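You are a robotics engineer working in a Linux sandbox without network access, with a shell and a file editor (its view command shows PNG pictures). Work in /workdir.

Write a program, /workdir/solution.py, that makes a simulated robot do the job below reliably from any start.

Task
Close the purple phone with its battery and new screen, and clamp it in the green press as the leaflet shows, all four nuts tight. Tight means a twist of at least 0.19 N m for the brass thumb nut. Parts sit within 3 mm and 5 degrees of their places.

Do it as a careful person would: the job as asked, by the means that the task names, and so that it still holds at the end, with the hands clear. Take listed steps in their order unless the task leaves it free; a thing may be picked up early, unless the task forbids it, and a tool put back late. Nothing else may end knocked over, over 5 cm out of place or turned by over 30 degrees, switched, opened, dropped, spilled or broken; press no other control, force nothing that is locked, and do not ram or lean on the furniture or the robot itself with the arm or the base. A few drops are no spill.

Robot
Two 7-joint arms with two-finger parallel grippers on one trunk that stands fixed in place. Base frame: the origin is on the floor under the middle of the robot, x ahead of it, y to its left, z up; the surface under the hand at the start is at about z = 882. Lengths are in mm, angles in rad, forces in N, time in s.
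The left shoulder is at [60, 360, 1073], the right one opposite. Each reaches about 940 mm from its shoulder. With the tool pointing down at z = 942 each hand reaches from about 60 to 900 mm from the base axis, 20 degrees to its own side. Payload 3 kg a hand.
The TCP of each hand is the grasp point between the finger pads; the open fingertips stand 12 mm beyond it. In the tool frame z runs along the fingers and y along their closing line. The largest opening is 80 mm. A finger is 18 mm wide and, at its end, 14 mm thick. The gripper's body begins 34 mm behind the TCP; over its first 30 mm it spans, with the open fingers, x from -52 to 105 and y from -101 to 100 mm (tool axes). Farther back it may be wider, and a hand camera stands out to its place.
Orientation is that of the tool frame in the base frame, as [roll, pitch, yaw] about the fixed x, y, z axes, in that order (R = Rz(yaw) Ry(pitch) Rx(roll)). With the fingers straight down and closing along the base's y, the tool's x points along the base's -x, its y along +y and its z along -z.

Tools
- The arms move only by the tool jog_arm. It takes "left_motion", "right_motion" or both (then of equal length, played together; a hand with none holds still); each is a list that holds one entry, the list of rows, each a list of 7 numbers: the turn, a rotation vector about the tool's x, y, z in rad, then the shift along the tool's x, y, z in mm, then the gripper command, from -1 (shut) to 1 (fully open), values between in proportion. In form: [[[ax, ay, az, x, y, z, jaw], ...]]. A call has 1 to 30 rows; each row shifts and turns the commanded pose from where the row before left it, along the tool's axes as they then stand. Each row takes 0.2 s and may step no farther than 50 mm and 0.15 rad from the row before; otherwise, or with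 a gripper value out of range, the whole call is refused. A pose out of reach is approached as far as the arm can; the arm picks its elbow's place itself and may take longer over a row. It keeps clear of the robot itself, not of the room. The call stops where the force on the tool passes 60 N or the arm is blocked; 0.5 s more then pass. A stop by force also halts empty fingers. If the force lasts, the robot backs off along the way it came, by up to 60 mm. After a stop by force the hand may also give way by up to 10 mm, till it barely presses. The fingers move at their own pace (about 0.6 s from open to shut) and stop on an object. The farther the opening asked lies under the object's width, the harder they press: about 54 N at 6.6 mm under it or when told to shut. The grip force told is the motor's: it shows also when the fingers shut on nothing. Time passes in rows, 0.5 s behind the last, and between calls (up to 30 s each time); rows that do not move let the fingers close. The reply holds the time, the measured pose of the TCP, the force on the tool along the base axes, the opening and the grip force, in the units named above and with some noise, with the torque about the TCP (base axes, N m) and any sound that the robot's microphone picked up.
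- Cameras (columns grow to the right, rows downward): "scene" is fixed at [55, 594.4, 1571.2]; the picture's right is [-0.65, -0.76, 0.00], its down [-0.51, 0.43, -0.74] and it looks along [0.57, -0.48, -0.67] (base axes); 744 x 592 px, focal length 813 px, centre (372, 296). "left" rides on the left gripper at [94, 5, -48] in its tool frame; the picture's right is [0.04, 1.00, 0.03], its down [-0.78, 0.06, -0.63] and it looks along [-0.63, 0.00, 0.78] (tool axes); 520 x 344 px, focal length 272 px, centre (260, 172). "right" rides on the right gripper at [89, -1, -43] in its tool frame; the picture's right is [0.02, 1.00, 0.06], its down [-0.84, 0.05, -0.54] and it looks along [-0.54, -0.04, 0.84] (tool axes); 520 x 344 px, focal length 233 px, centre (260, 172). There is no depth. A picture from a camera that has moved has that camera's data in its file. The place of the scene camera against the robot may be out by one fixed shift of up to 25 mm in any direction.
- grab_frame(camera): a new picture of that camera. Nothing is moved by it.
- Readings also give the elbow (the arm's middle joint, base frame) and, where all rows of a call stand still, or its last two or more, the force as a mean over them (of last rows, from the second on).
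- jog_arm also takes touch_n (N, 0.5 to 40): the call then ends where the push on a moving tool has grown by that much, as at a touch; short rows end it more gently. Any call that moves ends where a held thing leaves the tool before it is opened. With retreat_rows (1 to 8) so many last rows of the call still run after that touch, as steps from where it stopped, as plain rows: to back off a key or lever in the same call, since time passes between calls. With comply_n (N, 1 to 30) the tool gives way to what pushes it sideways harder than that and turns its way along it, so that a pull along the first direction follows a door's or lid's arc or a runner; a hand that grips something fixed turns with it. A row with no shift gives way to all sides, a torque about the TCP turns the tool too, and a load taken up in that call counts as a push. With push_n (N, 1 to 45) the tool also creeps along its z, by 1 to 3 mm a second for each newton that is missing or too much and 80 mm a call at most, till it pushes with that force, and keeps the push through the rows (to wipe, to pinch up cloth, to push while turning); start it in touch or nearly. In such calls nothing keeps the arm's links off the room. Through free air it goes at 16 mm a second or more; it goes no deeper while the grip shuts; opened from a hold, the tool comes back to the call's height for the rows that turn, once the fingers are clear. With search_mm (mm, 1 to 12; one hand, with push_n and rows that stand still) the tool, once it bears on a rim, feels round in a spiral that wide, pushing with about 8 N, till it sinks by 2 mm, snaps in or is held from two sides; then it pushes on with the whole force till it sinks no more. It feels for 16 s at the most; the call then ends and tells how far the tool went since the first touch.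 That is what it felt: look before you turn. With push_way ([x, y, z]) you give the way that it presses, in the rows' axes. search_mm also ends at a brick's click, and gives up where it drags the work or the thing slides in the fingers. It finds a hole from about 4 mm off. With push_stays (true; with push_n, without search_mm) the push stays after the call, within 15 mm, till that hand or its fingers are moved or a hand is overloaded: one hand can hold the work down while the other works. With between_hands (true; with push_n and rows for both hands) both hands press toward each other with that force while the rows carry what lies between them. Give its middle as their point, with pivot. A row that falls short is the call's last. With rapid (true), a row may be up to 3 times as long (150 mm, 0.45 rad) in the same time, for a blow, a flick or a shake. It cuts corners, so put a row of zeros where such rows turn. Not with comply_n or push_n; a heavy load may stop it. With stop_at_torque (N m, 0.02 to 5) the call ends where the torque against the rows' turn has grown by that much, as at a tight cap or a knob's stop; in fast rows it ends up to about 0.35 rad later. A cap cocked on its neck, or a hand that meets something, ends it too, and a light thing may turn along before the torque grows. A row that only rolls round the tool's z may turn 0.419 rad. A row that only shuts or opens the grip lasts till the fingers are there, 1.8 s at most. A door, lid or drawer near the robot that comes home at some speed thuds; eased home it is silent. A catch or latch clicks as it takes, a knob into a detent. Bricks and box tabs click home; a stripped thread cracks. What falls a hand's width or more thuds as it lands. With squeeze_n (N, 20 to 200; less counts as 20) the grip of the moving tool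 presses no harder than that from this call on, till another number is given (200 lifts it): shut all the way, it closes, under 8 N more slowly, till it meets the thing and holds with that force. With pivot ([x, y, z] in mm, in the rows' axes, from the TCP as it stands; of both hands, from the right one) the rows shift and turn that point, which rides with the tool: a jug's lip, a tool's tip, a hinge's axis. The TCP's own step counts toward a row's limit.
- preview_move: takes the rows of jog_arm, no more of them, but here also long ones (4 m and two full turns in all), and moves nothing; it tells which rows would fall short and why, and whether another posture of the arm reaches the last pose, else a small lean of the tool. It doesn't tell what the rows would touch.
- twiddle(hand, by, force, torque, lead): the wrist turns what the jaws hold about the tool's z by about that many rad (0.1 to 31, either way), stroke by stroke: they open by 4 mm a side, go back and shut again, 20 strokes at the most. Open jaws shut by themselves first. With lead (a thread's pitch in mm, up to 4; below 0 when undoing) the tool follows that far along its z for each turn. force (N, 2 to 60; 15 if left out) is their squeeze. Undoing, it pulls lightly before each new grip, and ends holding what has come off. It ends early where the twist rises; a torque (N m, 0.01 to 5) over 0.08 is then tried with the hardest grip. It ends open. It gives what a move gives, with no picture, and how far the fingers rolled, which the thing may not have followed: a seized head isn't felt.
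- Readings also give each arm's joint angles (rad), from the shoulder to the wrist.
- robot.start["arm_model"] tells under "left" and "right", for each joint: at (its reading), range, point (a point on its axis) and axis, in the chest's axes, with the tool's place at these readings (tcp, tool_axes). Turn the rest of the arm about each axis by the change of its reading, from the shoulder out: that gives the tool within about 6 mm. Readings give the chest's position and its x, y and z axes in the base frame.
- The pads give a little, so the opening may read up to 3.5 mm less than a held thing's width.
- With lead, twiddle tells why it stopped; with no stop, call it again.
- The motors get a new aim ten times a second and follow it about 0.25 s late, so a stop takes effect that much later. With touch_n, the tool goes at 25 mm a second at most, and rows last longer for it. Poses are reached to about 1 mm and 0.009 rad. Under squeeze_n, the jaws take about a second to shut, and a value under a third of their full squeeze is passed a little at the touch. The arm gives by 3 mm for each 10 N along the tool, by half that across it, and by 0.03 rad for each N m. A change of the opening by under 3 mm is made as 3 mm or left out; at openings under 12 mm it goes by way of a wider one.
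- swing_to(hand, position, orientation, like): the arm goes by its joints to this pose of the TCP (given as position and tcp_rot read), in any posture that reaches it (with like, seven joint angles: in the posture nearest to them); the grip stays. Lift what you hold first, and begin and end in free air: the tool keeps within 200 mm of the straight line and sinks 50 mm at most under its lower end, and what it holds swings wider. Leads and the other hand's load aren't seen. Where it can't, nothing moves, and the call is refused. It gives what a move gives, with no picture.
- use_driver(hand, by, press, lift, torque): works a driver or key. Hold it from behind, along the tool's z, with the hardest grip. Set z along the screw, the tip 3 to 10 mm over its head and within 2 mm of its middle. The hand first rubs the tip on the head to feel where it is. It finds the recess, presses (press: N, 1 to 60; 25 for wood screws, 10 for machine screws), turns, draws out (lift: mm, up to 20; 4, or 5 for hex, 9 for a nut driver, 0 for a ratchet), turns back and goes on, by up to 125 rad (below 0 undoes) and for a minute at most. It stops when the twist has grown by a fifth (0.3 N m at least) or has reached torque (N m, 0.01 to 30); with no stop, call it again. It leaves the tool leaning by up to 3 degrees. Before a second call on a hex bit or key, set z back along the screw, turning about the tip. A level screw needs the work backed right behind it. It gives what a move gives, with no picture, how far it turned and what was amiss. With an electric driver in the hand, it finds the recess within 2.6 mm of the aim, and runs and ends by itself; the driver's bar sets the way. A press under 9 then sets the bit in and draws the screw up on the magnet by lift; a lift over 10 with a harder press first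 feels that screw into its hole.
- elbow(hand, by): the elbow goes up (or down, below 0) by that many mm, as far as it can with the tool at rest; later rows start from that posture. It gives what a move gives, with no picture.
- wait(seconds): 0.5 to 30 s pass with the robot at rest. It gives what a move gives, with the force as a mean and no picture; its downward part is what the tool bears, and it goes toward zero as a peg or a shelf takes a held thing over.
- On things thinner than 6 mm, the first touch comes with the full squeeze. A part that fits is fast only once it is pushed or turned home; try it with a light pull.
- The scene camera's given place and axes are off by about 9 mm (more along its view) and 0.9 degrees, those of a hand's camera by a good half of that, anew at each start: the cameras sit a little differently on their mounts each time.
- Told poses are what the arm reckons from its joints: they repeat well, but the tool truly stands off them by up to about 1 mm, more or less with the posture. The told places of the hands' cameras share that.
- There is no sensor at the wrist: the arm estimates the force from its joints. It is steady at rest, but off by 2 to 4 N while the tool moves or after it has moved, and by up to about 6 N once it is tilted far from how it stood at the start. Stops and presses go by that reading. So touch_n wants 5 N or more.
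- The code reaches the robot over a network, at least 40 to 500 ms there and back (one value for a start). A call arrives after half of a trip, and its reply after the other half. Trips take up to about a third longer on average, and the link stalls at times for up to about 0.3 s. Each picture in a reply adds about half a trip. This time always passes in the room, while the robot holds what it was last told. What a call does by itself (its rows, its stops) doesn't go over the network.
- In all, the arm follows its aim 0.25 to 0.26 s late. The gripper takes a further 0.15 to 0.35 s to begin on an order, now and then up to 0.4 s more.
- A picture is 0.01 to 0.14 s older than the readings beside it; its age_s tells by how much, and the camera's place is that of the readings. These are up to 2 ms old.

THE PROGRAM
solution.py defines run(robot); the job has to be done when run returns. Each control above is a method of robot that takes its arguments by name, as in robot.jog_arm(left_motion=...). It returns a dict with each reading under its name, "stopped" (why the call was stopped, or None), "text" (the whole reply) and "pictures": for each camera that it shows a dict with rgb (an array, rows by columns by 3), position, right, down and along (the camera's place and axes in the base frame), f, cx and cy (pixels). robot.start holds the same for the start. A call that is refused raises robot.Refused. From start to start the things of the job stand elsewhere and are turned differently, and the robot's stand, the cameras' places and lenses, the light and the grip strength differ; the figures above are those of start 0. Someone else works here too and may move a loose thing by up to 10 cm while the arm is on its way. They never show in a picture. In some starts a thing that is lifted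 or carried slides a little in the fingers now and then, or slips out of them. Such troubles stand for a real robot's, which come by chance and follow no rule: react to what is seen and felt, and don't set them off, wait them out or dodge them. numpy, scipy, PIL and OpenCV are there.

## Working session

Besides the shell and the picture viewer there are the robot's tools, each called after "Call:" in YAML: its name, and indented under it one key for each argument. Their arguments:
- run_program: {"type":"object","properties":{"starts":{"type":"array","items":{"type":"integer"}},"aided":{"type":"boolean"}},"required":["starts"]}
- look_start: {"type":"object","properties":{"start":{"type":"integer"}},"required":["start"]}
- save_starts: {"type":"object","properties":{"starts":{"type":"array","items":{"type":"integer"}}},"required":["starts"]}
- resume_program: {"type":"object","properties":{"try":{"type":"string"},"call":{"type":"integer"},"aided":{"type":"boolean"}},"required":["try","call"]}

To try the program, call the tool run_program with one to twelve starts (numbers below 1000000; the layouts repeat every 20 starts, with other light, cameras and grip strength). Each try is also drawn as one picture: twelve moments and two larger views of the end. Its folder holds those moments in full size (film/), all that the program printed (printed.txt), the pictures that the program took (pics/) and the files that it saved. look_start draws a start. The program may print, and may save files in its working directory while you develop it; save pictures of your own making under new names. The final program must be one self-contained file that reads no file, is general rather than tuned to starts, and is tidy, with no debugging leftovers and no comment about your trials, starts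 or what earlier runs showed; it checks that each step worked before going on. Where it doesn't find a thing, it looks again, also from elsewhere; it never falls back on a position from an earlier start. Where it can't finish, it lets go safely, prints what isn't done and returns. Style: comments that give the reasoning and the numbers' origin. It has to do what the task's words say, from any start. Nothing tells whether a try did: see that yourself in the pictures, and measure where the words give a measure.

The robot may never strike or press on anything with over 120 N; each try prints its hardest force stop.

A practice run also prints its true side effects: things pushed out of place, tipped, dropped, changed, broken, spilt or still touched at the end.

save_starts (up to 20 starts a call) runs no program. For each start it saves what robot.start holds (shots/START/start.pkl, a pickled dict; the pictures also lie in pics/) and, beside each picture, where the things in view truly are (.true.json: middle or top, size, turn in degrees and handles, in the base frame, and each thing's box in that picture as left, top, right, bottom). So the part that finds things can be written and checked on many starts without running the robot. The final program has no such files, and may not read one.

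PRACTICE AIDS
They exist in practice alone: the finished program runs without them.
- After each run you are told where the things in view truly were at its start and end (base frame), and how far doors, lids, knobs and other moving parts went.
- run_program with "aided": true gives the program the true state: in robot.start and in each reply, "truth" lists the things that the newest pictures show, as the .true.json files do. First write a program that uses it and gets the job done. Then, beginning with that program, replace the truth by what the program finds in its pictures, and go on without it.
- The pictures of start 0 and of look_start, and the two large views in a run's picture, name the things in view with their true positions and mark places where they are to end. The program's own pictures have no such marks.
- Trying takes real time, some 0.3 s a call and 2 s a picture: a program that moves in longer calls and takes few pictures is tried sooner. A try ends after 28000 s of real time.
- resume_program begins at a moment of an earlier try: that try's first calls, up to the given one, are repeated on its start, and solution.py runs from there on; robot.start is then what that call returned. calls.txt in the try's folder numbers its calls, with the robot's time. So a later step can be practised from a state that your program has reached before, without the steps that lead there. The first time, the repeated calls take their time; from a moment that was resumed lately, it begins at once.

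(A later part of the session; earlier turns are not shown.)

```bash
cd /workdir && cat src/50_job.py
```

```text
# ----------------------------------------------------------------- the job

class Grip:
    """How a part is held: across this width, with the fingertips this far over its underside, this hard."""

    def __init__(self, width, tips, squeeze, play=0.0):
        self.width, self.tips, self.squeeze = width, tips, squeeze
        self.play = play  # how far from the middle the fingers may take it


GRIPS = {
    PAD: Grip(59, 0.8, 20, play=20),
    PHONE: Grip(59, 1.2, 25, play=20),
    BATTERY: Grip(50, 1.0, 20, play=16),
    SCREEN: Grip(58.4, -0.7, 20, play=20),  # so thin that the tips reach past it, beside its pedestal
    PLATE: Grip(HANDLE_WIDTH, 11, 200),
    SPACER: Grip(20, 1.2, 20),
    NUT: Grip(27.6, 4.0, 20),
}
CARRY = 92.0  # over the bench; the studs end at 60 mm and a nut on them at 73
GUIDE_TOP = 35.0
LEAD = 1.25 / (2 * np.pi)  # an M8 thread, per radian
FLAT = np.pi / 6  # from one of a nut's twelve flats to the next


def hand_points(opening):
    """Points on the outside of the hand, in the tool frame."""
    points = []
    for middle, half, _ in hand_solids(opening):
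        ticks = [np.linspace(-size, size, int(size / 4) + 3) for size in half[:2]] + [[half[2]]]
        points.append(middle + np.stack(np.meshgrid(*ticks), -1).reshape(-1, 3))
    return np.vstack(points)


class Job:
    def __init__(self, robot):
        self.left, self.right = self.arms = Arm(robot, "left"), Arm(robot, "right")
        self.scene = Scene()
        self.press = None
        self.busy = None  # the arm that is over the work

    # ---- getting about

    def travel(self, arm, target, height=CARRY + FINGERTIP):
        """Goes to the target by way of a height that clears everything on the bench."""
        waypoints = [shift(z=self.scene.bench + height - pose[2, 3]) @ pose for pose in (arm.aim, target)
                     if pose[2, 3] < self.scene.bench + height - 3]
        arm.go(*waypoints, target)

    def engage(self, arm):
        """Parks the other arm to its own side of the press."""
        if self.busy is not arm:
            other, way = (self.right, -1) if arm is self.left else (self.left, 1)
            self.travel(other, shift(400, self.press.pose[1, 3] + way * 350, self.scene.bench + 300) @ DOWN)
            self.busy = arm

    def view(self, arm, point, distance, angle, lean=0.0):
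        """Takes a picture of the point, from this distance and with the hand at this heading."""
        hand = turn(z=angle) @ turn(y=lean) @ DOWN
        # The camera sits at about (90, 0, -45) in the tool frame. Between 0 and 50 degrees
        # from the fingers' line it sees the bench, beyond that the fingers.
        sighted = np.array([90, 0, -45]) + distance * np.array([-np.sin(0.5), 0, np.cos(0.5)])
        self.travel(arm, arm.within_reach(shift(*point) @ hand @ shift(*-sighted)))
        return arm.look()

    def place_of(self, x, y, z):
        return shift(*np.array([x, y, z]) * self.scene.scale)

    # ---- finding the work

    def survey(self):
        scene = self.scene
        shots = []
        for lean, x in ((0.25, 470), (0.15, 620), (0.45, 330)):
            for arm, y in ((self.right, -170), (self.left, 230)):
                shots.append(self.view(arm, [x, y, scene.bench], 410, 0, lean))
                if scene.missing(PRESS):
                    scene.find(PRESS, shots[-1])
            if scene.things and len(shots) > 2:
                break
        else:
            raise Trouble("the press is not to be seen")
        self.press = scene.things[0]
        for arm in self.arms:
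            self.engage(arm)
            self.calibrate(arm)
        scene.find_back(self.press, shots)
        for shot in shots:
            scene.refresh(shot)
        note("survey missing", {model.name: scene.missing(model) for model in KIT if scene.missing(model)})

    def calibrate(self, arm):
        """Finds where the camera truly sits on the hand: only then does the press stand still in all views."""
        scene, press, known = self.scene, self.press, self.press.pose
        inner = np.sign(arm.twist_range.mean())  # the way in which the wrist has room
        doubt = LYING * ([1, 1, 2, 1, 1, 1] if arm is self.arms[0] else [0.1, 0.1, 0.1, 1, 1, 0.05])
        shots = []
        for aside, distance, angle, lean in ((0, 260, 0, 0.4), (0, 200, 1.7, 0), (0, 200, 0.85, 0.3),
                                             (55, 200, 0, 0), (-55, 200, 0, 0), (0, 165, 0, 0)):
            shots.append(self.view(arm, outward(press.pose, [-10, aside, BASE_TOP]), distance,
                                   heading(press.pose) + inner * angle, lean))
            if len(shots) < 3:
                scene.fit(press, shots, doubt, (30, 22), calibrate=True)
            share = scene.fit(press, shots, doubt, calibrate=True)
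            note("  cal", share, step_between(np.eye(4), arm.eye.error) * [1, 1, 1, 1e3, 1e3, 1e3], scene.scale * 100, press.pose, level=len(shots) < 6)
        if share < 0.55:
            raise Trouble(f"the {arm.side} camera could not be calibrated")
        # The mount's place along the fingers shows least in the pictures, so the base is felt as well.
        base = press.pose @ self.place_of(0, 0, BASE_TOP) @ shift(z=FINGERTIP) @ DOWN
        arm.opening = 30.0
        arm.go(shift(z=6) @ base, stride=30)
        arm.feel(shift(z=-7) @ base, force=7, stride=1.5)
        note("  felt", arm.pose[2, 3] - base[2, 3], arm.reading("ft_force"))
        arm.play([shift(z=-2) @ arm.aim])  # some 6 N, so that the tips surely bear on it
        higher = arm.pose[2, 3] - base[2, 3]
        note("  felt", higher, arm.reading("ft_force"))
        arm.go(shift(z=CARRY - BASE_TOP) @ base)
        if abs(higher) < 4:
            camera = shots[-1].camera
            arm.eye.error = arm.eye.error @ np.linalg.inv(camera) @ shift(z=higher) @ camera
            press.pose = shift(z=higher) @ press.pose
        if arm is self.arms[0]:
            scene.bench, scene.scale_doubt = press.pose[2, 3], 1e-6
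        else:  # each arm's told poses are off in their own way
            arm.bias = known @ np.linalg.inv(press.pose)
            note("  bias", step_between(known, press.pose) * [1, 1, 1, 1e3, 1e3, 1e3])
            arm.aim, press.pose = arm.bias @ arm.aim, known

    def nearest_arm(self, *poses):
        return min(self.arms, key=lambda arm: max(level_distance(arm.shoulder, pose) for pose in poses))

    def search(self, model):
        """Looks over the bench, piece by piece, until all parts of this kind are accounted for."""
        for x, y in ((170, 110), (170, -80), (0, 90), (170, -300), (0, -170)):
            if not self.scene.missing(model):
                return
            spot = self.press.pose @ shift(x, y)
            arm = self.nearest_arm(spot)
            self.engage(arm)
            arm.opening = 80.0
            self.scene.refresh(self.view(arm, spot[:3, 3], 270, heading(self.press.pose), 0.1))

    # ---- taking a part

    def plan_grasp(self, arm, thing, goal):
        """The tool's pose in the thing's frame that keeps best clear of the neighbours and the leaflet."""
        scene, grip = self.scene, GRIPS[thing.model]
        hand = hand_points(grip.width * scene.scale + 8)

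        def merit(grasp):
            tool = thing.pose @ grasp
            points = outward(tool, hand)
            wrist = min(arm.wrist_room(tool), arm.wrist_room(self.turned(arm, thing.model, goal, grasp) @ grasp))
            return (min(scene.clearance(points, but=thing), 5) + 0.25 * min(scene.room(points), 20)
                    + 30 * min(wrist - 0.3, 0) - abs(wrap(heading(tool) - heading(self.press.pose)))
                    - 0.1 * abs(grasp[0, 3]))

        spins = np.arange(0, 2 * np.pi, np.pi if thing.model.symmetry else np.pi / 18)
        grasps = [shift(x, 0, grip.tips * scene.scale) @ turn(z=spin) @ shift(z=FINGERTIP) @ DOWN
                  for spin in spins for x in {0, grip.play, -grip.play}]
        best = max(grasps, key=merit)
        note("  grasp", thing.pose @ best, "clear", scene.clearance(outward(thing.pose @ best, hand), but=thing), "room", scene.room(outward(thing.pose @ best, hand)))
        return best

    @staticmethod
    def turned(arm, model, goal, grasp):
        """Of the goal's equivalent turns, the one that suits the wrist."""
        if model is NUT:  # wound back, so that the first stroke is a long one
            return goal @ turn(z=arm.twist_range[1] - 0.4 + arm.bearing(goal) - heading(goal @ grasp))
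        if not model.symmetry:
            return goal @ turn(z=-heading(grasp))
        return min((goal @ turn(z=angle) for angle in np.arange(0, 6, model.symmetry)),
                   key=lambda pose: abs(wrap(heading(pose @ grasp) - heading(goal))))

    def pick(self, arm, thing, goal):
        """Grips the thing. Returns the tool's pose in its frame."""
        scene, grip = self.scene, GRIPS[thing.model]
        width = grip.width * scene.scale
        arm.opening = 80.0
        far = self.view(arm, thing.pose[:3, 3], 200, heading(self.press.pose))
        self.expect(thing, far, 20)
        for other in scene.things:
            if other.loose and other is not thing and level_distance(other.pose, thing.pose) < 110:
                scene.confirm(other, far, reaches=NARROW)
        scene.refresh(far)
        grasp = self.plan_grasp(arm, thing, goal)
        arm.opening = width + 8
        self.travel(arm, thing.pose @ grasp @ shift(z=-38))
        near = arm.look()
        self.expect(thing, near, 5)
        scene.fit(thing, [far, near], LYING, NARROW)
        note("  lies", thing.pose, truth=thing)
        short = arm.feel(thing.pose @ grasp @ shift(z=-25), thing.pose @ grasp, force=8)
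        note("  short", short, step_between(thing.pose @ grasp, arm.pose) * [1, 1, 1, 1e3, 1e3, 1e3], arm.reading("ft_force"))
        if short > 3:
            raise Trouble(f"the fingers met something beside the {thing.model.name}")
        grasp = np.linalg.inv(thing.pose) @ arm.pose
        # Shut all the way, the jaws would fold a pad once it begins to bow.
        arm.set_jaws(width - 2.5 if thing.model is PAD else 0.0, squeeze_n=grip.squeeze)
        note("  gripped", arm.width, width, arm.reading("finger_force"))
        if not self.holds(arm, thing):
            raise Trouble(f"the grip missed the {thing.model.name}")
        thing.loose = False
        return grasp

    def expect(self, thing, shot, within):
        """Measures the thing in the shot. Someone may have moved it; then it is sought anew."""
        before = thing.pose
        if not self.scene.confirm(thing, shot) or level_distance(before, thing.pose) > within:
            self.scene.things.remove(thing)
            self.scene.refresh(shot)
            raise Trouble(f"the {thing.model.name} is not where it was")

    def holds(self, arm, thing):
        return -4 < arm.width - GRIPS[thing.model].width * self.scene.scale < 2.5

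    # ---- putting it in

    def measure_press(self, shot):
        press, before = self.press, self.press.pose
        share = self.scene.fit(press, [shot], np.array([0.3, 0.3, 0.05, 0.0002, 0.0002, 0.003]), (4, 3, 2, 2))
        note("  press", share, step_between(self.home, press.pose) * [1, 1, 1, 1e3, 1e3, 1e3])
        for thing in self.scene.things:
            if not thing.loose and thing is not press:
                thing.pose = press.pose @ np.linalg.inv(before) @ thing.pose

    def measure_held(self, arm, thing, grasp):
        """How the thing sits in the fingers now, and where the press is in the same picture."""
        if not self.holds(arm, thing):
            raise Trouble(f"the {thing.model.name} has slipped out")
        shot = arm.look()
        thing.pose = shot.tool @ np.linalg.inv(grasp)
        share = self.scene.fit(thing, [shot], np.array([3, 0.5, 1, 0.005, 0.05, 0.01]))
        now = np.linalg.inv(thing.pose) @ shot.tool
        note("  held", share, step_between(np.linalg.inv(grasp), np.linalg.inv(now)) * [1, 1, 1, 1e3, 1e3, 1e3], arm.width, truth=thing)
        self.measure_press(shot)
        return now

    def insert(self, arm, thing, grasp, place, mouth):
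        scene = self.scene
        if not thing.model.symmetry:  # a round part's frame is turned to the hand's
            grasp = turn(z=-heading(grasp)) @ grasp
        place = np.linalg.inv(self.press.pose) @ self.turned(arm, thing.model, self.press.pose @ place, grasp)

        def tool(height):
            return self.press.pose @ shift(z=height - place[2, 3]) @ place @ grasp

        arm.go(shift(z=10) @ arm.aim, stride=10)
        self.travel(arm, tool(CARRY), CARRY + grasp[2, 3])
        grasp = self.measure_held(arm, thing, grasp)
        mouth *= scene.scale
        for _ in range(3):
            arm.go(tool(mouth + 5), stride=20)
            grasp = self.measure_held(arm, thing, grasp)
            note("  off", step_between(tool(mouth + 5), arm.pose) * [1, 1, 1, 1e3, 1e3, 1e3])
            # The fingers come to rest on the phone's rim before the battery is down.
            floor = place[2, 3] + (PHONE.height - BAY_FLOOR - grasp[2, 3] + FINGERTIP if thing.model is BATTERY else 0)
            short = arm.feel(tool(mouth + 3), tool(floor - 2), force=10, stride=2) - 2
            note("  down", short, step_between(tool(floor), arm.pose) * [1, 1, 1, 1e3, 1e3, 1e3], arm.reading("ft_force"), arm.width)
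            if short < 2.5:
                thing.pose = self.press.pose @ place
                return
        raise Trouble(f"the {thing.model.name} does not go in")

    def release(self, arm, thing):
        arm.set_jaws(GRIPS[thing.model].width * self.scene.scale + 8)

    def inspect(self, arm, thing):
        goal = thing.pose
        arm.go(shift(z=self.scene.bench + CARRY + FINGERTIP - arm.aim[2, 3]) @ arm.aim)
        shot = arm.look()
        share = self.scene.fit(thing, [shot], np.array([3, 3, 3, 0.05, 0.05, 0.05]))
        note("  inspect", share, self.scene.colour_match(thing, shot), step_between(goal, thing.pose) * [1, 1, 1, 1e3, 1e3, 1e3], truth=thing)

    def add(self, model, place, mouth):
        """Brings one part of this kind to its place in the press."""
        scene = self.scene
        for _ in range(4):
            note("ADD", model.name)
            if not any(thing.model is model and thing.loose for thing in scene.things):
                self.search(model)
            goal = self.press.pose @ place
            things = [thing for thing in scene.things if thing.model is model and thing.loose]
            if not things:
                raise Trouble(f"no {model.name} is to be seen")
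            thing = min(things, key=lambda thing: level_distance(thing.pose, goal))
            arm = self.nearest_arm(thing.pose, goal)
            self.engage(arm)
            try:
                grasp = self.pick(arm, thing, goal)
                self.insert(arm, thing, grasp, place, mouth)
                if model is NUT:
                    self.run_down(arm, thing)
                self.release(arm, thing)
                self.inspect(arm, thing)
                return thing
            except Trouble as trouble:
                note("TROUBLE", trouble)
                if not thing.loose:
                    if self.holds(arm, thing):
                        raise
                    scene.things.remove(thing)
                self.release(arm, thing)
                arm.go(shift(z=scene.bench + CARRY + FINGERTIP - arm.aim[2, 3]) @ arm.aim)
                if not thing.loose:
                    arm.opening = 80.0
                    scene.refresh(self.view(arm, [*arm.aim[:2, 3], scene.bench], 270, heading(self.press.pose)))
        raise Trouble(f"the {model.name} could not be put in")

    # ---- the nuts

    def stroke_room(self, arm):
        """How far the wrist can still turn a nut."""
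        return arm.wrist - arm.twist_range[0] - 0.3

    def wind_back(self, arm, nut):
        """Lets go and turns back by whole flats, so that the next grip does not turn the nut."""
        self.release(arm, nut)
        arm.roll(-FLAT * int((arm.twist_range[1] - 0.25 - arm.wrist) / FLAT))

    def run_down(self, arm, nut):
        lead = LEAD * self.scene.scale
        left = 4.4 * 2 * np.pi
        angle = self.stroke_room(arm)
        arm.roll(angle, angle * lead, stride=0.3)
        left -= angle
        seat = shift(z=arm.pose[2, 3] - arm.aim[2, 3]) @ arm.aim
        note("  first", angle, arm.pose, arm.reading("ft_force"), truth=nut)
        arm.play([shift(z=2.5) @ seat] * 2)
        note("  pull", arm.pose[2, 3] - seat[2, 3], arm.reading("ft_force"))
        arm.play([seat])
        while left > 0.5:
            self.wind_back(arm, nut)
            arm.set_jaws(0.0)
            angle = min(left, self.stroke_room(arm))
            stopped = arm.roll(angle, angle * lead, stop_at_torque=0.35)
            left -= angle
            note("  stroke", angle, arm.pose, arm.reading("ft_force"), arm.reading("ft_torque")[2], arm.width, bool(stopped), truth=nut, level=not stopped)
        nut.pose = shift(z=arm.pose[2, 3] - seat[2, 3] - 0.9) @ nut.pose
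        self.holds_on.append([arm, nut, arm.aim])

    def tighten(self, hold):
        arm, nut, pose = hold
        lead = LEAD * self.scene.scale
        self.engage(arm)
        arm.opening = GRIPS[NUT].width * self.scene.scale + 8
        pose = pose @ turn(z=-FLAT * int((arm.twist_range[1] - 0.4 - arm.twist(pose)) / FLAT))
        self.travel(arm, shift(z=14) @ pose)
        arm.feel(pose, force=10)
        turned = 0.0
        for _ in range(8):
            if self.stroke_room(arm) < 1:
                self.wind_back(arm, nut)
            arm.set_jaws(0.0, squeeze_n=40)
            wrist, angle = arm.wrist, self.stroke_room(arm) - 0.2
            stopped = arm.roll(angle, angle * lead, stride=0.15, stop_at_torque=0.4)
            note("  turn", wrist - arm.wrist, bool(stopped), arm.pose, arm.reading("ft_force"), arm.reading("ft_torque")[2], arm.width, truth=nut)
            arm.roll(0.08, stride=0.03)
            turned += wrist - arm.wrist
            held = arm.reading("ft_torque")[2]
            self.release(arm, nut)
            twist = held - arm.reading("ft_torque")[2]
            note("  twist", twist, truth=nut)
            if twist > 0.35:
                break
        hold[2] = arm.aim
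        return turned

    def work(self):
        self.survey()
        self.press.loose = False
        self.home = self.press.pose
        self.holds_on = []
        self.add(PAD, self.place_of(0, 0, BASE_TOP), GUIDE_TOP)
        self.add(PHONE, self.place_of(0, 0, 20), GUIDE_TOP)
        self.add(BATTERY, self.place_of(BAY_MIDDLE, 0, 20 + BAY_FLOOR), 28)
        self.add(SCREEN, self.place_of(0, 0, 27.6), GUIDE_TOP)
        self.add(PAD, self.place_of(0, 0, 30.4), GUIDE_TOP)
        self.add(PLATE, self.place_of(0, 0, 36.2), STUD_TOP)
        for x, y in STUDS:
            self.add(SPACER, self.place_of(x, y, 44.2), STUD_TOP)
        for x, y in STUDS:
            self.add(NUT, self.place_of(x, y, 58.7), STUD_TOP)
        for _ in range(3):
            note("ROUND")
            if max([self.tighten(hold) for hold in self.holds_on]) < 0.5:
                break
        self.view(self.busy, self.press.pose[:3, 3], 250, heading(self.press.pose))


def run(robot):
    job = Job(robot)
    try:
        job.work()
    except Trouble as trouble:
        print("Not done:", trouble)
```

```bash
cd /workdir && cat dev/wrap.py dev/off.py dev/ed.py build.py dev/t10.py dev/x_two.py; ls runs; nproc; free -g
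```

```text
# ======== development wrapper ========
import pickle as _pk, time as _tm, traceback as _tb
_D = dict(t=0.0, n=0, truth=None, log=None, rec=[])
def _f(a):
    if isinstance(a, np.ndarray) and a.shape == (4, 4):
        return "<%.1f %.1f %.1f h%.1f t%.1f>" % (*a[:3, 3], np.degrees(heading(a)), np.degrees(tilt(a)))
    if isinstance(a, (np.ndarray, tuple)) and np.ndim(a): return "[" + " ".join("%.1f" % x if len(a) > 2 else "%.2f" % x for x in a) + "]"
    if isinstance(a, (float, np.floating, np.ndarray)): return "%.2f" % a
    return str(a)
def note(*a, level=0, truth=None):
    s = " ".join(map(_f, a))
    if truth is not None and _D["truth"]:
        c = [t for t in _D["truth"] if t["name"].endswith(truth.model.name.split()[-1]) and "yaw" in t]
        if c:
            t = min(c, key=lambda t: np.linalg.norm(np.r_[t["centre"][:2], t["foot_top_z"][0]] - truth.pose[:3, 3]))
            s += " TRUE %g %g %g h%g t%g" % (*t["centre"][:2], t["foot_top_z"][0], t["yaw"], t["tilt"])
    print("%s%d %.0f %s" % ("." if level else "", _D["n"], _D["t"], s), file=_D["log"], flush=True)
class _Proxy:
    def __init__(s, r):
        s._r = r; s.start = r.start; s.Refused = r.Refused; s._f = open("rec.pkl", "wb"); s._keep("start", {}, r.start)
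    def _keep(s, name, k, r):
        q = dict(r)
        if q.get("pictures"):
            q["pictures"] = {c: dict(p, rgb=cv2.imencode(".png", np.asarray(p["rgb"]))[1].tobytes()) for c, p in q["pictures"].items()}
        _pk.dump((name, k, q), s._f); s._f.flush()
    def __getattr__(s, name):
        def call(**k):
            r = getattr(s._r, name)(**k); _D["n"] += 1; _D["t"] = r.get("time", _D["t"]); _D["truth"] = r.get("truth") or _D["truth"]
            s._keep(name, k, r)
            extra = [l for l in r["text"].split("\n") if "sound" in l.lower() or "heard" in l.lower()]
            if extra: note("  SOUND", extra)
            if r.get("stopped"): note("  STOP", r["stopped"][:150], level="as was asked" in r["stopped"] or "torque grew" in r["stopped"])
            return r
        return call
_run = run
def run(robot):
    _D["log"] = open("log.txt", "w"); t0 = _tm.process_time()
    try: _run(_Proxy(robot))
    except Exception: note("CRASH", _tb.format_exc()); print("CRASH")
    note("END cpu", _tm.process_time() - t0)
import sys as _sys
_look, _fit = Arm.look, Scene.fit
def _lk(s):
    sh = _look(s); sh.n = _D["n"]; return sh
def _ft(s, th, shots, doubt, *a, **k):
    e = dict(n=_D["n"], who=_sys._getframe(1).f_code.co_name, name=th.model.name, before=th.pose, doubt=doubt, a=a, k=k, scale=s.scale, bench=s.bench, back=s.back, things=[(t.model.name, t.pose, t.loose) for t in s.things if t is not th], shots=[(x.n, x.told, x.tool, x.opening, x.eye.error, x.eye.grey) for x in shots])
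    e["share"] = q = _fit(s, th, shots, doubt, *a, **k); e["after"] = th.pose
    if "snap" not in _D: _D["snap"] = open("snap.pkl", "wb")
    _pk.dump(e, _D["snap"]); _D["snap"].flush(); return q
Arm.look, Scene.fit = _lk, _ft
"""offline helpers"""
import glob,pickle,sys,json,time
sys.path.insert(0,'/workdir/dev')
from mont import mont
from PIL import Image, ImageDraw
for _f in sorted(glob.glob('/workdir/src/[1-8]*.py')): exec(compile(open(_f).read(),_f,'exec'))
np.set_printoptions(precision=2,suppress=True,linewidth=220)
def note(*a,**k): pass
def toolpose(st,h):
    T=np.eye(4);T[:3,3]=st[h+'_position'];T[:3,:3]=Rotation.from_euler('xyz',st[h+'_tcp_rot']).as_matrix();return T
def mkshot(p,eye,h): return Shot(p,eye,toolpose(p['state'],h),p['state'][h+'_gripper_width'])
def tpose(t): return shift(*t['centre'][:2],t['foot_top_z'][0])@turn(z=np.radians(t['yaw']))
MODELS=dict(press=PRESS,pad=PAD,phone=PHONE,battery=BATTERY,screen=SCREEN,plate=PLATE,spacer=SPACER,nut=NUT)
def truth(s):
    T={}
    for s in(s%20,s%20+20):
      for c in ['scene','left','right']:
        for t in json.load(open(f'/workdir/shots/{s}/pics/000_{c}.true.json'))['things']:
            if 'yaw' in t and t['name'].split()[-1] in MODELS and not any(u['name']==t['name'] and np.linalg.norm(np.subtract(u['centre'],t['centre']))<6 for u in T.values()): T[len(T)]=t
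    return list(T.values())
def truescene(s):
    sc=Scene();T=truth(s);sc.things=[Thing(MODELS[t['name'].split()[-1]],tpose(t)) for t in T]
    sc.scale=[t for t in T if t['name'].endswith('press')][0]['size'][0]/176;return sc
def draw(sc,things,shot,k=2,crop=False):
    im=Image.fromarray(np.clip(shot.rgb*150,0,255).astype(np.uint8)).resize((shot.rgb.shape[1]*k,shot.rgb.shape[0]*k),Image.BICUBIC);d=ImageDraw.Draw(im);A=[]
    for t in things:
        l,a,m=sc._match_edges(t,shot,2)
        for p,e in zip((shot.pixels(outward(t.pose,l))+.5)*k-.5,m):
            d.rectangle([p[0],p[1],p[0]+1,p[1]+1],fill=(0,255,0) if abs(e)<.5 else (255,255,0) if abs(e)<1 else (255,0,255));A.append(p)
    if crop and A: A=np.array(A);im=im.crop((*(A.min(0)-25),*(A.max(0)+25)))
    return im.rotate(180)
def load(run):
    f=open(glob.glob(f'/workdir/runs/{run}')[0]+'/rec.pkl','rb');R=[]
    while 1:
        try:R.append(pickle.load(f))
        except EOFError:break
    for r in R:
        for p in (r[2].get('pictures') or {}).values(): p['rgb']=cv2.imdecode(np.frombuffer(p['rgb'],np.uint8),1)
    return R
from replay import snapshots
def restore(R,e,after=False):
    sc=Scene();sc.scale,sc.bench,sc.back=e['scale'],e['bench'],e['back']
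    for n,p,l in e['things']: t=Thing(MODELS[n.split()[-1]],p);t.loose=l;sc.things.append(t)
    th=Thing(MODELS[e['name'].split()[-1]],e['after' if after else 'before']);sc.things.append(th);eye=Eye();shots=[]
    for n,told,tool,op,err,grey in e['shots']:
        eye.error,eye.grey=err,grey;sh=Shot(list(R[n][2]['pictures'].values())[0],eye,tool,op);sh.told=told;shots.append(sh)
    return sc,th,shots
def ortho(sh,pose,L,W,z,k=6):
    g=np.stack(np.meshgrid(np.arange(-L/2,L/2,1/k),np.arange(W/2,-W/2,-1/k),[z]),-1)[:,:,0]
    return Image.fromarray(np.clip(sample(sh.rgb,sh.pixels(outward(pose,g)))*150,0,255).astype(np.uint8))
K=np.array([1,1,1,1e3,1e3,1e3])
import glob
class Ed:
    def __init__(s,n): s.f=glob.glob(f'/workdir/src/{n}*')[0];s.s=open(s.f).read()
    def __enter__(s): return s
    def __exit__(s,t,*a):
        if t is None: open(s.f,'w').write(s.s)
    def __call__(s,a,b):
        assert s.s.count(a)==1,(s.s.count(a),a)
        s.s=s.s.replace(a,b)
    def span(s,a,z,b):
        i=s.s.index(a);j=s.s.index(z,i);s.s=s.s[:i]+b+s.s[j:]
import glob,re,sys
src=''.join(open(f).read().rstrip('\n')+'\n\n\n' for f in sorted(glob.glob('/workdir/src/*.py'))).rstrip('\n')+'\n'
if 'final' in sys.argv: src=re.sub(r'(?m)^ *note\(.*\n','',src)
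else:
    src+=open('/workdir/dev/wrap.py').read()
    for f in sys.argv[1:]: src+='\n'+open(f).read()
compile(src,'s','exec');open('/workdir/solution.py','w').write(src);print(len(src.split('\n')),'lines')
from off import *
R=load('012_start0');S=snapshots('012_start0');ims=[]
for e in S:
    if e['name'] in('battery','screen') and e['who']=='measure_held':
        sc,th,shots=restore(R,e,True);im=draw(sc,[th],shots[0],3,True);im.thumbnail((740,500));ims.append(im)
mont(ims,'/workdir/tmp/b.png',2,1)
ims=[];lab=[]
for s in range(40):
    st=pickle.load(open(f'/workdir/shots/{s}/start.pkl','rb'));sc=truescene(s);th=[t for t in sc.things if t.model is BATTERY][0];sh=Shot(st['pictures']['right'],Eye(),toolpose(st,'right'),80)
    if sc.confirm(th,sh) and len(ims)<24: ims.append(ortho(sh,th.pose@np.diag([sc.scale]*3+[1]),70,58,4,2.5));lab.append(s)
mont(ims,'/workdir/tmp/a.png',8,1,lab)
_add=Job.add
def add(self,model,*a):
    if model is SCREEN: raise Trouble('test ends')
    return _add(self,model,*a)
Job.add=add
002_start1
003_start4
005_start0
005_start9
006_start4
007_start4
008_start4
009_start4
010_start4
011_start0
011_start18
012_start0
012_start18
2
               total        used        free      shared  buff/cache   available
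Mem:               3           0           3           0           0           3
Swap:              0           0           0
```

```bash
cd /workdir && ls runs/* | tail -30; d=$(ls -d runs/012* | head -1); grep -v "^\.\|confirm" $d/log.txt | cut -c1-230 | sed -n 1,140p
```

```text
runs/011_start18:
calls.txt
film
film.png
log.txt
pics
printed.txt
rec.pkl
solution.py

runs/012_start0:
calls.txt
film
film.png
log.txt
pics
printed.txt
rec.pkl
solution.py

runs/012_start18:
calls.txt
film
film.png
log.txt
pics
printed.txt
rec.pkl
solution.py
21 31   cal 0.83 [1.8 -0.2 5.0 -4.3 -4.2 7.6] 99.79 <476.5 179.1 881.8 h12.8 t0.1>
23 36   felt 0.01 [-0.1 1.6 0.4]
24 38   felt 0.01 [1.1 0.6 4.5]
38 63   cal 0.83 [0.3 -2.7 16.5 3.0 -13.1 -2.3] 99.79 <477.0 179.7 881.9 h13.0 t0.3>
40 68   felt 0.62 [-1.5 -0.1 -0.5]
41 69   felt 0.62 [-2.2 -0.7 2.4]
42 70   bias [0.6 0.5 0.7 1.2 -2.8 2.1]
42 70 back <759.9 118.0 0.0 h8.8 t0.0> 523.00 [-270.6 103.8 881.8]
42 70 survey missing {}
42 70 ADD pad
45 81   gone spacer <703.1 338.6 884.6 h0.0 t0.0> 0.25
45 81   grasp <510.3 -37.3 907.5 h13.2 t0.0> clear 8.31 room 237.43
47 84   lies <510.3 -37.3 894.8 h13.2 t0.1> TRUE 511 -37 895 h13 t0
48 87   short -0.22 [0.3 0.4 0.2 3.7 0.1 -0.4] [-0.5 1.0 -0.1]
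49 89   gripped 58.60 58.88 15.80
52 93   held 0.80 [-0.5 -0.2 0.3 0.9 -2.9 0.3] 58.60 TRUE 477 179 973 h13 t1
52 93   press 0.91 [0.0 0.0 0.0 -0.0 -0.0 0.4]
54 95   held 0.81 [0.3 0.3 -0.1 0.6 -3.6 -1.9] 58.60 TRUE 477 179 920 h13 t1
54 95   press 0.81 [0.1 0.2 0.0 -0.0 0.0 0.5]
54 95   off [0.1 -0.4 -0.3 -6.3 -6.3 -1.0]
55 100   down -0.01 [0.4 -0.2 0.0 0.9 0.7 0.0] [0.0 1.2 -0.7] 58.60
58 103   inspect 0.96 [0.99 1.00] [-0.1 -0.1 0.3 -8.7 9.2 1.5] TRUE 477 180 896 h13 t0
58 103 ADD phone
60 105   grasp <452.7 292.3 907.5 h-3.9 t0.0> clear 11.62 room 241.01
62 108   lies <432.6 293.6 894.4 h-3.9 t0.0> TRUE 433 294 894 h-4 t0
63 112   short -0.71 [0.1 -0.2 0.7 1.3 2.8 -0.6] [0.7 2.0 -0.2]
64 113   gripped 58.80 58.88 21.30
67 117   held 0.89 [0.0 -0.0 0.1 -2.1 -1.2 -3.7] 58.80 TRUE 477 179 973 h12 t1
67 117   press 0.00 [0.1 0.2 0.0 -0.0 0.0 0.5]
69 120   held 0.86 [0.3 -0.2 -0.3 -0.2 0.7 -0.6] 58.80 TRUE 476 180 922 h13 t0
69 120   press 1.00 [0.2 0.2 0.1 -0.0 0.0 -0.2]
69 120   off [0.4 0.6 -0.1 1.9 -0.8 0.2]
70 123   down -0.05 [-0.5 0.1 0.0 5.1 -0.8 0.2] [-1.0 1.4 5.1] 58.80
73 127   inspect 0.94 [0.93 0.81] [0.1 -0.2 0.1 -6.9 2.6 0.6] TRUE 477 180 902 h13 t0
73 127 ADD battery
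76 134   grasp <713.9 -52.4 907.4 h-8.1 t0.0> clear 10.16 room 51.23
78 137   lies <713.8 -52.5 894.3 h171.9 t0.1> TRUE 715 -52 895 h172 t0
79 140   short 0.58 [0.1 0.2 -0.6 5.7 -0.6 -2.4] [-0.5 -0.2 1.3]
80 142   gripped 49.20 49.89 15.80
83 150   held 0.84 [-1.4 -0.0 -0.9 1.0 -3.5 7.7] 49.20 TRUE 487 181 973 h13 t1
83 150   press 0.86 [0.1 0.1 0.0 -0.0 0.0 -0.3]
85 152   held 0.76 [1.8 0.0 -0.8 0.9 -50.5 0.6] 49.20 TRUE 488 182 915 h13 t0
85 152   press 0.82 [0.2 0.3 0.0 -0.0 0.1 -0.9]
85 152   off [0.8 0.3 0.7 0.4 51.5 -1.7]
86 156   down 0.47 [0.5 -0.7 -0.5 -3.7 2.5 -2.3] [-1.4 -1.9 5.5] 49.20
89 159   inspect 0.93 [0.99 0.28] [0.5 -0.3 -0.6 -1.8 64.5 1.5] TRUE 488 182 905 h13 t0
89 159 ADD screen
92 169   grasp <491.2 44.7 905.8 h13.2 t0.1> clear 18.14 room 242.62
94 172   lies <491.0 44.8 894.7 h13.2 t0.2> TRUE 492 45 895 h13 t0
95 175   short 0.05 [-0.3 -0.4 -0.1 2.6 -0.8 1.1] [-0.5 0.5 -0.1]
96 177   gripped 58.10 58.28 16.10
99 181   held 0.92 [0.3 -0.7 0.4 -0.9 -1.3 -0.5] 58.10 TRUE 477 179 975 h13 t0
99 181   press 0.89 [0.2 0.1 0.0 -0.0 0.1 -0.2]
101 183   held 0.74 [1.4 0.4 0.1 0.9 -2.8 1.1] 58.10 TRUE 477 180 921 h13 t0
101 183   press 0.87 [0.1 0.3 0.0 -0.1 0.1 -0.1]
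101 183   off [-1.4 0.4 0.5 1.4 -0.9 0.7]
102 187   down 1.52 [-1.0 -0.6 -1.5 -3.8 -2.9 -1.3] [1.1 0.1 0.8] 58.10
105 190   inspect 0.80 [0.74 1.00] [-0.2 -0.1 -0.6 -4.3 -2.8 1.1] TRUE 477 179 910 h13 t0
105 190 ADD pad
108 197   grasp <723.6 -137.7 907.5 h8.4 t0.1> clear inf room 58.94
110 199   lies <723.5 -137.6 894.6 h8.4 t0.2> TRUE 725 -137 895 h8 t0
111 202   short 0.26 [0.1 0.3 -0.3 1.8 -4.1 0.2] [-0.2 0.6 2.1]
112 204   gripped 58.60 58.88 15.80
115 209   held 0.97 [0.1 -0.0 0.8 0.2 -26.2 2.4] 58.60 TRUE 476 179 972 h13 t1
115 209   press 0.80 [-0.1 -0.1 0.1 -0.1 0.1 -0.3]
117 212   held 0.95 [-0.2 0.0 0.4 -0.1 -5.0 -2.2] 58.60 TRUE 477 179 918 h13 t1
117 212   press 0.91 [-0.2 -0.0 0.1 -0.1 0.1 0.0]
117 212   off [0.4 -0.2 0.2 0.1 -5.9 0.3]
118 215   down 1.87 [-0.2 0.3 -1.9 2.3 -4.9 0.3] [-3.2 -4.0 4.5] 58.60
121 218   inspect 0.99 [0.98 1.00] [0.7 0.4 0.4 -8.8 7.4 -0.3] TRUE 477 180 912 h13 t0
121 218 ADD pressure plate
124 225   grasp <692.5 106.9 917.4 h-42.5 t0.0> clear 35.17 room 15.08
126 229   lies <692.4 106.7 894.7 h137.4 t0.1> TRUE 693 108 895 h137 t0
127 232   short 0.28 [-0.2 -0.4 -0.3 -5.9 0.8 3.6] [0.6 1.2 -0.1]
128 234   gripped 19.90 19.76 54.30
131 238   held 0.82 [-0.4 0.3 -0.3 -4.7 -3.2 -5.6] 19.90 TRUE 477 178 974 h-167 t0
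131 238   press 0.00 [-0.2 -0.0 0.1 -0.1 0.1 0.0]
133 240   held 0.80 [0.3 0.2 0.2 -1.5 0.2 0.8] 19.90 TRUE 477 179 946 h-167 t0
133 240   press 0.00 [-0.2 -0.0 0.1 -0.1 0.1 0.0]
133 240   off [0.3 0.1 -0.1 0.6 -0.5 -3.2]
134 245   down 0.36 [-0.5 -0.2 -0.4 2.8 0.5 -3.2] [-0.8 1.5 1.5] 19.90
137 249   inspect 0.97 [0.88 0.76] [-0.4 -0.1 0.1 5.3 -0.2 4.1] TRUE 477 179 918 h-167 t0
137 249 ADD spacer
139 252   grasp <644.0 334.7 899.4 h10.0 t0.0> clear 8.71 room 61.16
141 255   lies <643.6 334.8 887.4 h0.0 t0.0> TRUE 644 336 887 h97 t0
142 259   short -0.69 [-0.5 0.0 0.7 -3.6 1.9 -0.1] [0.1 1.5 -0.2]
143 261   gripped 19.20 19.96 16.60
146 266   held 0.68 [-0.1 -0.1 -0.1 -0.1 -0.7 -0.0] 19.20 TRUE 397 205 973 h100 t0
146 266   press 0.66 [0.1 0.3 0.1 -0.1 0.1 0.3]
148 269   held 0.68 [-0.1 0.0 -0.1 -0.0 -0.2 0.0] 19.20 TRUE 398 205 946 h100 t0
148 269   press 0.61 [0.2 0.4 0.1 -0.1 0.1 0.5]
148 269   off [0.1 0.2 0.2 1.6 0.5 -4.0]
149 273   down 0.21 [0.0 -0.2 -0.2 -2.4 -2.5 -2.0] [-1.9 1.4 5.2] 19.20
152 277   inspect 0.88 [0.75 0.81] [0.6 -0.2 -0.2 -12.2 10.2 0.0] TRUE 398 205 926 h100 t0
152 277 ADD spacer
154 281   grasp <728.3 265.2 899.3 h-10.0 t0.0> clear 7.61 room -12.69
156 284   lies <727.7 265.1 887.2 h0.0 t0.0> TRUE 728 266 887 h44 t0
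157 287   short 0.57 [0.2 0.5 -0.6 -2.6 -0.1 4.1] [1.3 0.4 -0.2]
158 289   gripped 19.00 19.96 16.00
161 294   held 0.88 [-0.1 0.8 0.2 -0.8 -10.2 0.0] 19.00 TRUE 557 155 975 h68 t0
161 294   press 0.72 [0.2 0.2 0.1 -0.1 0.1 -0.2]
163 297   held 0.82 [-0.8 -0.4 0.2 0.3 11.5 -0.0] 18.70 TRUE 557 154 946 h67 t1
163 297   press 0.59 [0.2 0.1 0.1 -0.1 0.1 -1.6]
163 297   off [0.1 -0.2 -0.5 -0.0 11.6 2.9]
164 300   down 0.50 [-0.3 0.1 -0.5 -1.0 3.6 3.9] [-0.3 1.4 4.6] 18.70
167 305   inspect 0.73 [0.77 0.78] [0.7 -0.8 0.2 1.4 -1.3 0.0] TRUE 557 153 926 h67 t0
167 305 ADD spacer
169 308   grasp <707.4 299.6 899.2 h10.0 t0.0> clear 1.14 room 8.37
171 310   lies <706.9 299.6 887.0 h0.0 t0.0> TRUE 707 301 887 h24 t0
172 314   short 0.16 [-0.1 -0.6 -0.2 3.6 -2.1 1.9] [1.0 2.3 0.0]
173 316   gripped 18.70 19.96 16.00
176 321   held 0.70 [-0.1 -0.7 0.5 0.6 -8.4 0.0] 18.70 TRUE 417 120 974 h28 t0
176 321   press 0.83 [0.1 0.2 0.1 -0.1 0.1 -1.3]
178 323   held 0.70 [-0.1 -0.0 0.0 0.1 -1.4 -0.0] 18.70 TRUE 416 121 947 h27 t0
178 323   press 0.89 [0.1 0.2 0.1 -0.1 0.1 -1.4]
178 323   off [0.0 -0.4 -0.6 -2.4 -4.4 1.2]
179 327   down 0.15 [-0.6 -0.6 -0.2 -0.2 -0.4 3.2] [-0.3 0.4 3.8] 18.70
182 330   inspect 0.76 [0.70 0.79] [0.3 -0.5 -0.5 2.5 0.5 0.0] TRUE 416 121 926 h35 t0
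182 330 ADD spacer
184 334   grasp <701.2 338.3 900.1 h10.0 t0.0> clear 14.99 room 8.81
186 336   lies <701.1 338.3 887.2 h0.0 t0.0> TRUE 701 339 887 h62 t0
187 340   short -0.28 [-0.1 -0.2 0.3 -1.7 -0.1 -2.1] [0.6 1.5 -1.2]
188 342   gripped 19.20 19.96 16.30
191 347   held 0.85 [-0.3 -0.1 0.1 -0.0 8.4 -0.0] 19.20 TRUE 538 237 974 h64 t0
191 347   press 0.68 [0.1 0.2 0.1 -0.1 0.1 -1.4]
193 349   held 0.95 [-0.3 0.0 0.3 0.1 -8.9 -0.0] 19.20 TRUE 538 237 945 h64 t1
193 349   press 0.48 [0.1 0.1 0.1 -0.1 0.1 -2.1]
193 349   off [0.1 -0.2 0.6 0.5 -9.1 -1.6]
194 353   down 0.30 [-0.5 0.0 -0.3 -6.5 -2.1 0.4] [0.5 1.0 0.3] 19.20
197 356   inspect 0.83 [0.84 0.81] [0.5 -0.3 -0.1 -4.7 0.3 -0.0] TRUE 538 237 926 h65 t0
197 356 ADD nut
199 359   grasp <611.3 215.1 901.9 h-150.0 t0.0> clear 10.55 room 49.33
201 366   lies <610.3 214.9 887.5 h0.0 t0.0> TRUE 611 216 887 h118 t0
202 369   short 0.61 [0.0 -0.3 -0.6 -0.6 -1.8 1.6] [0.3 1.2 -1.2]
203 371   gripped 27.60 27.54 16.70
207 381   held 0.81 [0.6 -0.5 -0.2 0.4 8.2 -0.0] 27.60 TRUE 397 205 974 h-21 t0
207 381   press 0.80 [0.1 0.1 0.1 -0.1 0.1 -1.1]
209 383   held 0.96 [0.7 0.2 -0.6 -0.0 -7.0 -0.0] 27.60 TRUE 398 205 946 h-20 t1
209 383   press 0.80 [-0.0 0.2 0.1 -0.1 0.1 -1.0]
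209 383   off [-0.8 -0.6 0.8 0.8 -7.8 -4.1]
```

```bash
cd /workdir && d=runs/012_start0; grep -v "confirm\|  go \|STOP" $d/log.txt | cut -c1-170 | awk '$1+0>=210 || substr($1,2)+0>=210' | sed -n 1,22p; echo ...; grep -A75 ROUND $d/log.txt | grep -v "confirm\|  go \|STOP" | cut -c1-150 | head -70
```

```text
210 385   down 0.44 [-0.1 -0.0 -0.4 -2.3 2.2 -4.1] [-1.8 2.0 4.6] 27.60
211 390   first 5.32 <396.8 204.8 956.0 h126.6 t0.2> [0.3 5.1 5.9] TRUE 397 205 940 h38 t0
212 391   pull 0.10 [2.7 2.6 -5.4]
217 401   stroke 4.30 <397.5 204.6 955.6 h-7.3 t0.2> [1.3 -0.3 -1.5] -0.06 25.70 True TRUE 397 205 940 h15 t0
.221 410   stroke 5.02 <396.9 204.7 954.7 h124.9 t0.4> [1.4 1.0 -0.7] -0.05 25.70 False TRUE 397 205 939 h103 t0
.225 420   stroke 4.29 <396.9 204.8 953.2 h119.2 t0.5> [0.3 0.9 -0.3] -0.03 25.70 False TRUE 397 205 939 h-128 t0
.229 430   stroke 4.67 <397.2 204.3 952.2 h121.6 t0.6> [-1.0 1.5 0.6] -0.06 25.70 False TRUE 397 205 938 h-36 t0
.233 440   stroke 4.05 <397.0 204.3 951.3 h159.9 t0.4> [-0.3 1.1 0.2] 0.04 25.70 False TRUE 397 205 937 h92 t0
236 443   inspect 0.88 [0.98 1.00] [-0.6 0.8 1.4 -2.0 5.3 -0.0] TRUE 397 205 937 h92 t0
236 443 ADD nut
238 450   grasp <677.5 233.9 901.7 h10.0 t0.0> clear 6.93 room 45.78
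240 453   lies <677.3 233.9 886.3 h0.0 t0.0> TRUE 677 235 887 h-53 t0
241 456   short -0.44 [-0.6 0.3 0.4 -4.6 -0.0 4.9] [0.9 2.5 -0.9]
242 458   gripped 25.70 27.54 16.40
245 463   held 0.89 [1.5 0.0 0.2 0.2 -7.7 -0.0] 25.70 TRUE 556 154 974 h5 t1
245 463   press 0.77 [0.1 0.1 0.1 -0.1 0.1 -1.3]
247 465   held 0.93 [-0.3 0.0 0.1 0.3 -6.9 -0.0] 25.70 TRUE 556 151 947 h5 t0
247 465   press 0.76 [0.1 0.1 0.1 -0.1 0.1 -1.8]
247 465   off [0.7 0.1 -0.4 -0.6 -8.4 -4.4]
248 468   down 0.35 [-0.4 -0.4 -0.4 -3.7 -0.4 3.7] [-0.3 1.0 -0.4] 25.70
249 472   first 5.19 <555.8 152.7 955.7 h136.1 t0.8> [-0.9 0.8 2.6] TRUE 557 153 940 h69 t0
250 474   pull 0.00 [0.2 0.3 -6.2]
...
355 713 ROUND
360 734   turn 4.10 False <397.5 204.5 950.4 h175.3 t0.1> [-0.2 0.2 -3.0] -0.01 25.40 TRUE 398 205 936 h-162 t0
362 738   twist 0.11 TRUE 398 205 936 h-167 t0
366 753   turn 3.84 False <396.9 204.9 950.5 h173.1 t0.2> [-2.6 4.1 -0.3] 0.02 26.90 TRUE 398 205 935 h-43 t0
368 758   twist -0.09 TRUE 398 205 935 h-47 t0
372 773   turn 2.90 True <396.8 203.6 951.0 h-103.4 t0.3> [0.7 -0.2 -1.0] -0.10 25.40 TRUE 398 205 935 h145 t0
374 776   twist 0.02 TRUE 398 205 935 h141 t0
376 782   turn 1.52 False <396.3 205.1 950.7 h158.8 t0.4> [-2.9 4.5 0.9] -0.14 25.40 TRUE 398 205 934 h47 t0
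378 785   twist 0.02 TRUE 398 205 934 h42 t0
382 799   turn 4.09 False <397.7 204.7 950.1 h172.2 t0.2> [3.9 3.5 -0.7] 0.18 25.40 TRUE 398 205 933 h150 t0
384 802   twist 0.24 TRUE 398 205 933 h145 t0
388 810   turn 0.04 True <396.5 203.8 951.0 h74.6 t0.2> [-0.1 1.3 -0.9] -0.16 25.40 TRUE 397 205 933 h142 t0
390 813   twist 0.29 TRUE 397 205 933 h139 t0
392 817   turn 0.16 True <396.3 204.0 950.9 h59.7 t0.2> [-0.4 1.4 -1.3] -0.05 25.40 TRUE 397 205 933 h127 t0
394 820   twist 0.24 TRUE 397 205 933 h124 t0
396 823   turn 0.08 True <396.3 204.3 951.0 h50.3 t0.2> [0.1 2.0 -0.6] -0.14 25.40 TRUE 397 205 933 h118 t0
398 826   twist 0.32 TRUE 397 205 933 h115 t0
402 836   turn 0.89 True <555.8 152.4 951.7 h19.1 t0.7> [0.0 0.6 -0.9] -0.03 27.10 TRUE 556 153 936 h-120 t0
404 839   twist 0.15 TRUE 556 153 936 h-124 t0
406 842   turn 0.17 True <555.9 152.4 951.6 h5.2 t0.8> [-0.6 1.9 -0.1] 0.00 27.10 TRUE 556 153 936 h-137 t0
408 846   twist 0.15 TRUE 556 153 936 h-141 t0
410 852   turn 1.21 True <555.8 152.6 951.7 h-73.6 t0.7> [2.7 1.9 -0.4] 0.06 25.40 TRUE 556 153 936 h175 t0
412 855   twist 0.24 TRUE 556 153 936 h171 t0
414 860   turn 0.59 True <556.1 152.7 951.7 h-116.6 t0.7> [0.3 2.8 -1.5] 0.24 25.40 TRUE 556 153 936 h133 t0
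416 863   twist 0.33 TRUE 556 153 936 h129 t0
418 866   turn 0.10 True <556.4 153.2 951.5 h-128.1 t0.4> [1.7 2.4 -0.7] 0.26 25.40 TRUE 556 153 936 h120 t0
420 869   twist 0.38 TRUE 556 153 936 h117 t0
425 889   turn 4.08 False <414.9 121.0 951.6 h135.3 t0.1> [-2.7 4.6 -1.6] -0.01 25.40 TRUE 416 121 935 h158 t0
427 893   twist 0.03 TRUE 416 121 935 h154 t0
431 908   turn 3.65 False <415.6 120.5 951.9 h134.1 t0.2> [-0.2 1.3 -0.6] 0.09 25.40 TRUE 416 121 935 h-67 t0
433 912   twist 0.08 TRUE 416 121 934 h-72 t0
437 923   turn 1.50 True <415.6 120.5 952.1 h-84.9 t0.2> [0.6 2.4 -1.0] 0.03 25.40 TRUE 416 121 934 h-152 t0
439 926   twist 0.17 TRUE 416 121 934 h-156 t0
441 930   turn 0.46 True <415.5 120.5 951.9 h-120.3 t0.4> [0.3 0.9 0.0] 0.15 25.90 TRUE 416 121 934 h176 t0
443 934   twist 0.48 TRUE 416 121 934 h176 t0
447 953   turn 4.39 False <537.6 235.9 949.1 h166.5 t0.1> [2.7 3.4 -0.5] -0.07 26.90 TRUE 538 236 935 h-111 t0
449 956   twist -0.02 TRUE 538 236 935 h-116 t0
453 967   turn 1.71 True <538.0 235.6 949.4 h-32.5 t0.1> [1.6 2.5 -0.8] -0.10 25.40 TRUE 538 236 935 h170 t0
455 970   twist 0.25 TRUE 538 236 935 h167 t0
457 973   turn 0.06 True <538.0 235.5 949.4 h-39.9 t0.1> [-0.6 1.2 -1.1] -0.15 25.40 TRUE 538 236 935 h163 t0
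459 976   twist 0.25 TRUE 538 236 935 h160 t0
461 984   turn 2.52 False <538.0 235.9 949.2 h169.7 t0.2> [0.0 -0.2 -1.0] -0.04 25.40 TRUE 538 236 935 h147 t0
463 987   twist 0.33 TRUE 538 236 935 h144 t0
467 995   turn 0.06 True <537.7 235.5 948.7 h70.4 t0.2> [1.0 2.7 -1.3] 0.11 25.90 TRUE 538 236 935 h142 t0
469 999   twist 0.30 TRUE 538 236 935 h140 t0
471 1002   turn 0.07 True <537.8 235.8 948.7 h60.7 t0.4> [0.6 2.0 -1.0] 0.12 26.90 TRUE 538 236 935 h140 t0
473 1005   twist 0.24 TRUE 538 236 935 h139 t0
475 1010   turn 0.44 True <538.0 235.8 949.2 h23.5 t0.2> [0.9 0.8 -1.4] 0.30 25.70 TRUE 538 236 935 h138 t0
477 1013   twist 0.42 TRUE 538 236 935 h135 t0
477 1013 ROUND
481 1027   turn 2.93 True <396.5 204.8 952.0 h-143.3 t0.3> [-0.5 3.1 -0.6] 0.06 27.10 TRUE 398 205 933 h119 t0
483 1030   twist 0.25 TRUE 398 205 933 h119 t0
485 1035   turn 0.74 False <396.3 205.5 951.8 h166.4 t0.3> [0.8 4.5 -1.0] 0.20 27.10 TRUE 398 205 933 h118 t0
487 1039   twist 0.18 TRUE 398 205 933 h118 t0
491 1048   turn 0.34 True <396.5 204.7 951.8 h49.7 t0.5> [0.2 0.6 -0.7] 0.05 25.40 TRUE 398 205 933 h118 t0
493 1051   twist 0.45 TRUE 398 205 933 h118 t0
497 1059   turn 0.29 True <556.9 152.5 951.6 h28.1 t0.2> [-0.4 0.0 -0.2] 0.32 25.40 TRUE 557 152 936 h98 t0
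499 1062   twist 0.20 TRUE 557 152 935 h93 t0
501 1065   turn 0.18 True <556.8 152.0 951.5 h11.7 t0.1> [0.7 1.0 -1.0] -0.06 25.40 TRUE 557 152 935 h79 t0
503 1068   twist 0.23 TRUE 557 152 935 h76 t0
505 1072   turn 0.04 True <557.0 151.9 951.5 h5.3 t0.0> [0.0 1.0 -0.7] -0.07 25.40 TRUE 557 152 935 h73 t0
507 1075   twist 0.25 TRUE 557 152 935 h70 t0
509 1078   turn 0.07 True <557.1 151.8 951.5 h-3.2 t0.1> [-1.1 2.2 -1.3] 0.19 25.70 TRUE 557 152 935 h66 t0
511 1081   twist 0.32 TRUE 557 152 935 h63 t0
513 1090   turn 2.91 False <557.3 151.5 951.2 h174.1 t0.1> [1.3 0.7 -1.9] -0.22 25.70 TRUE 557 152 935 h59 t0
515 1094   twist 0.30 TRUE 557 152 935 h58 t0
519 1101   turn 0.03 True <556.3 152.1 950.8 h77.8 t0.1> [-1.2 2.6 -1.6] 0.07 25.40 TRUE 557 152 935 h57 t0
521 1104   twist 0.34 TRUE 557 152 935 h54 t0
523 1108   turn 0.07 True <556.2 151.9 950.8 h68.8 t0.1> [-0.9 2.0 -1.8] 0.11 26.40 TRUE 557 152 935 h53 t0
525 1111   twist 0.26 TRUE 557 152 935 h52 t0
```

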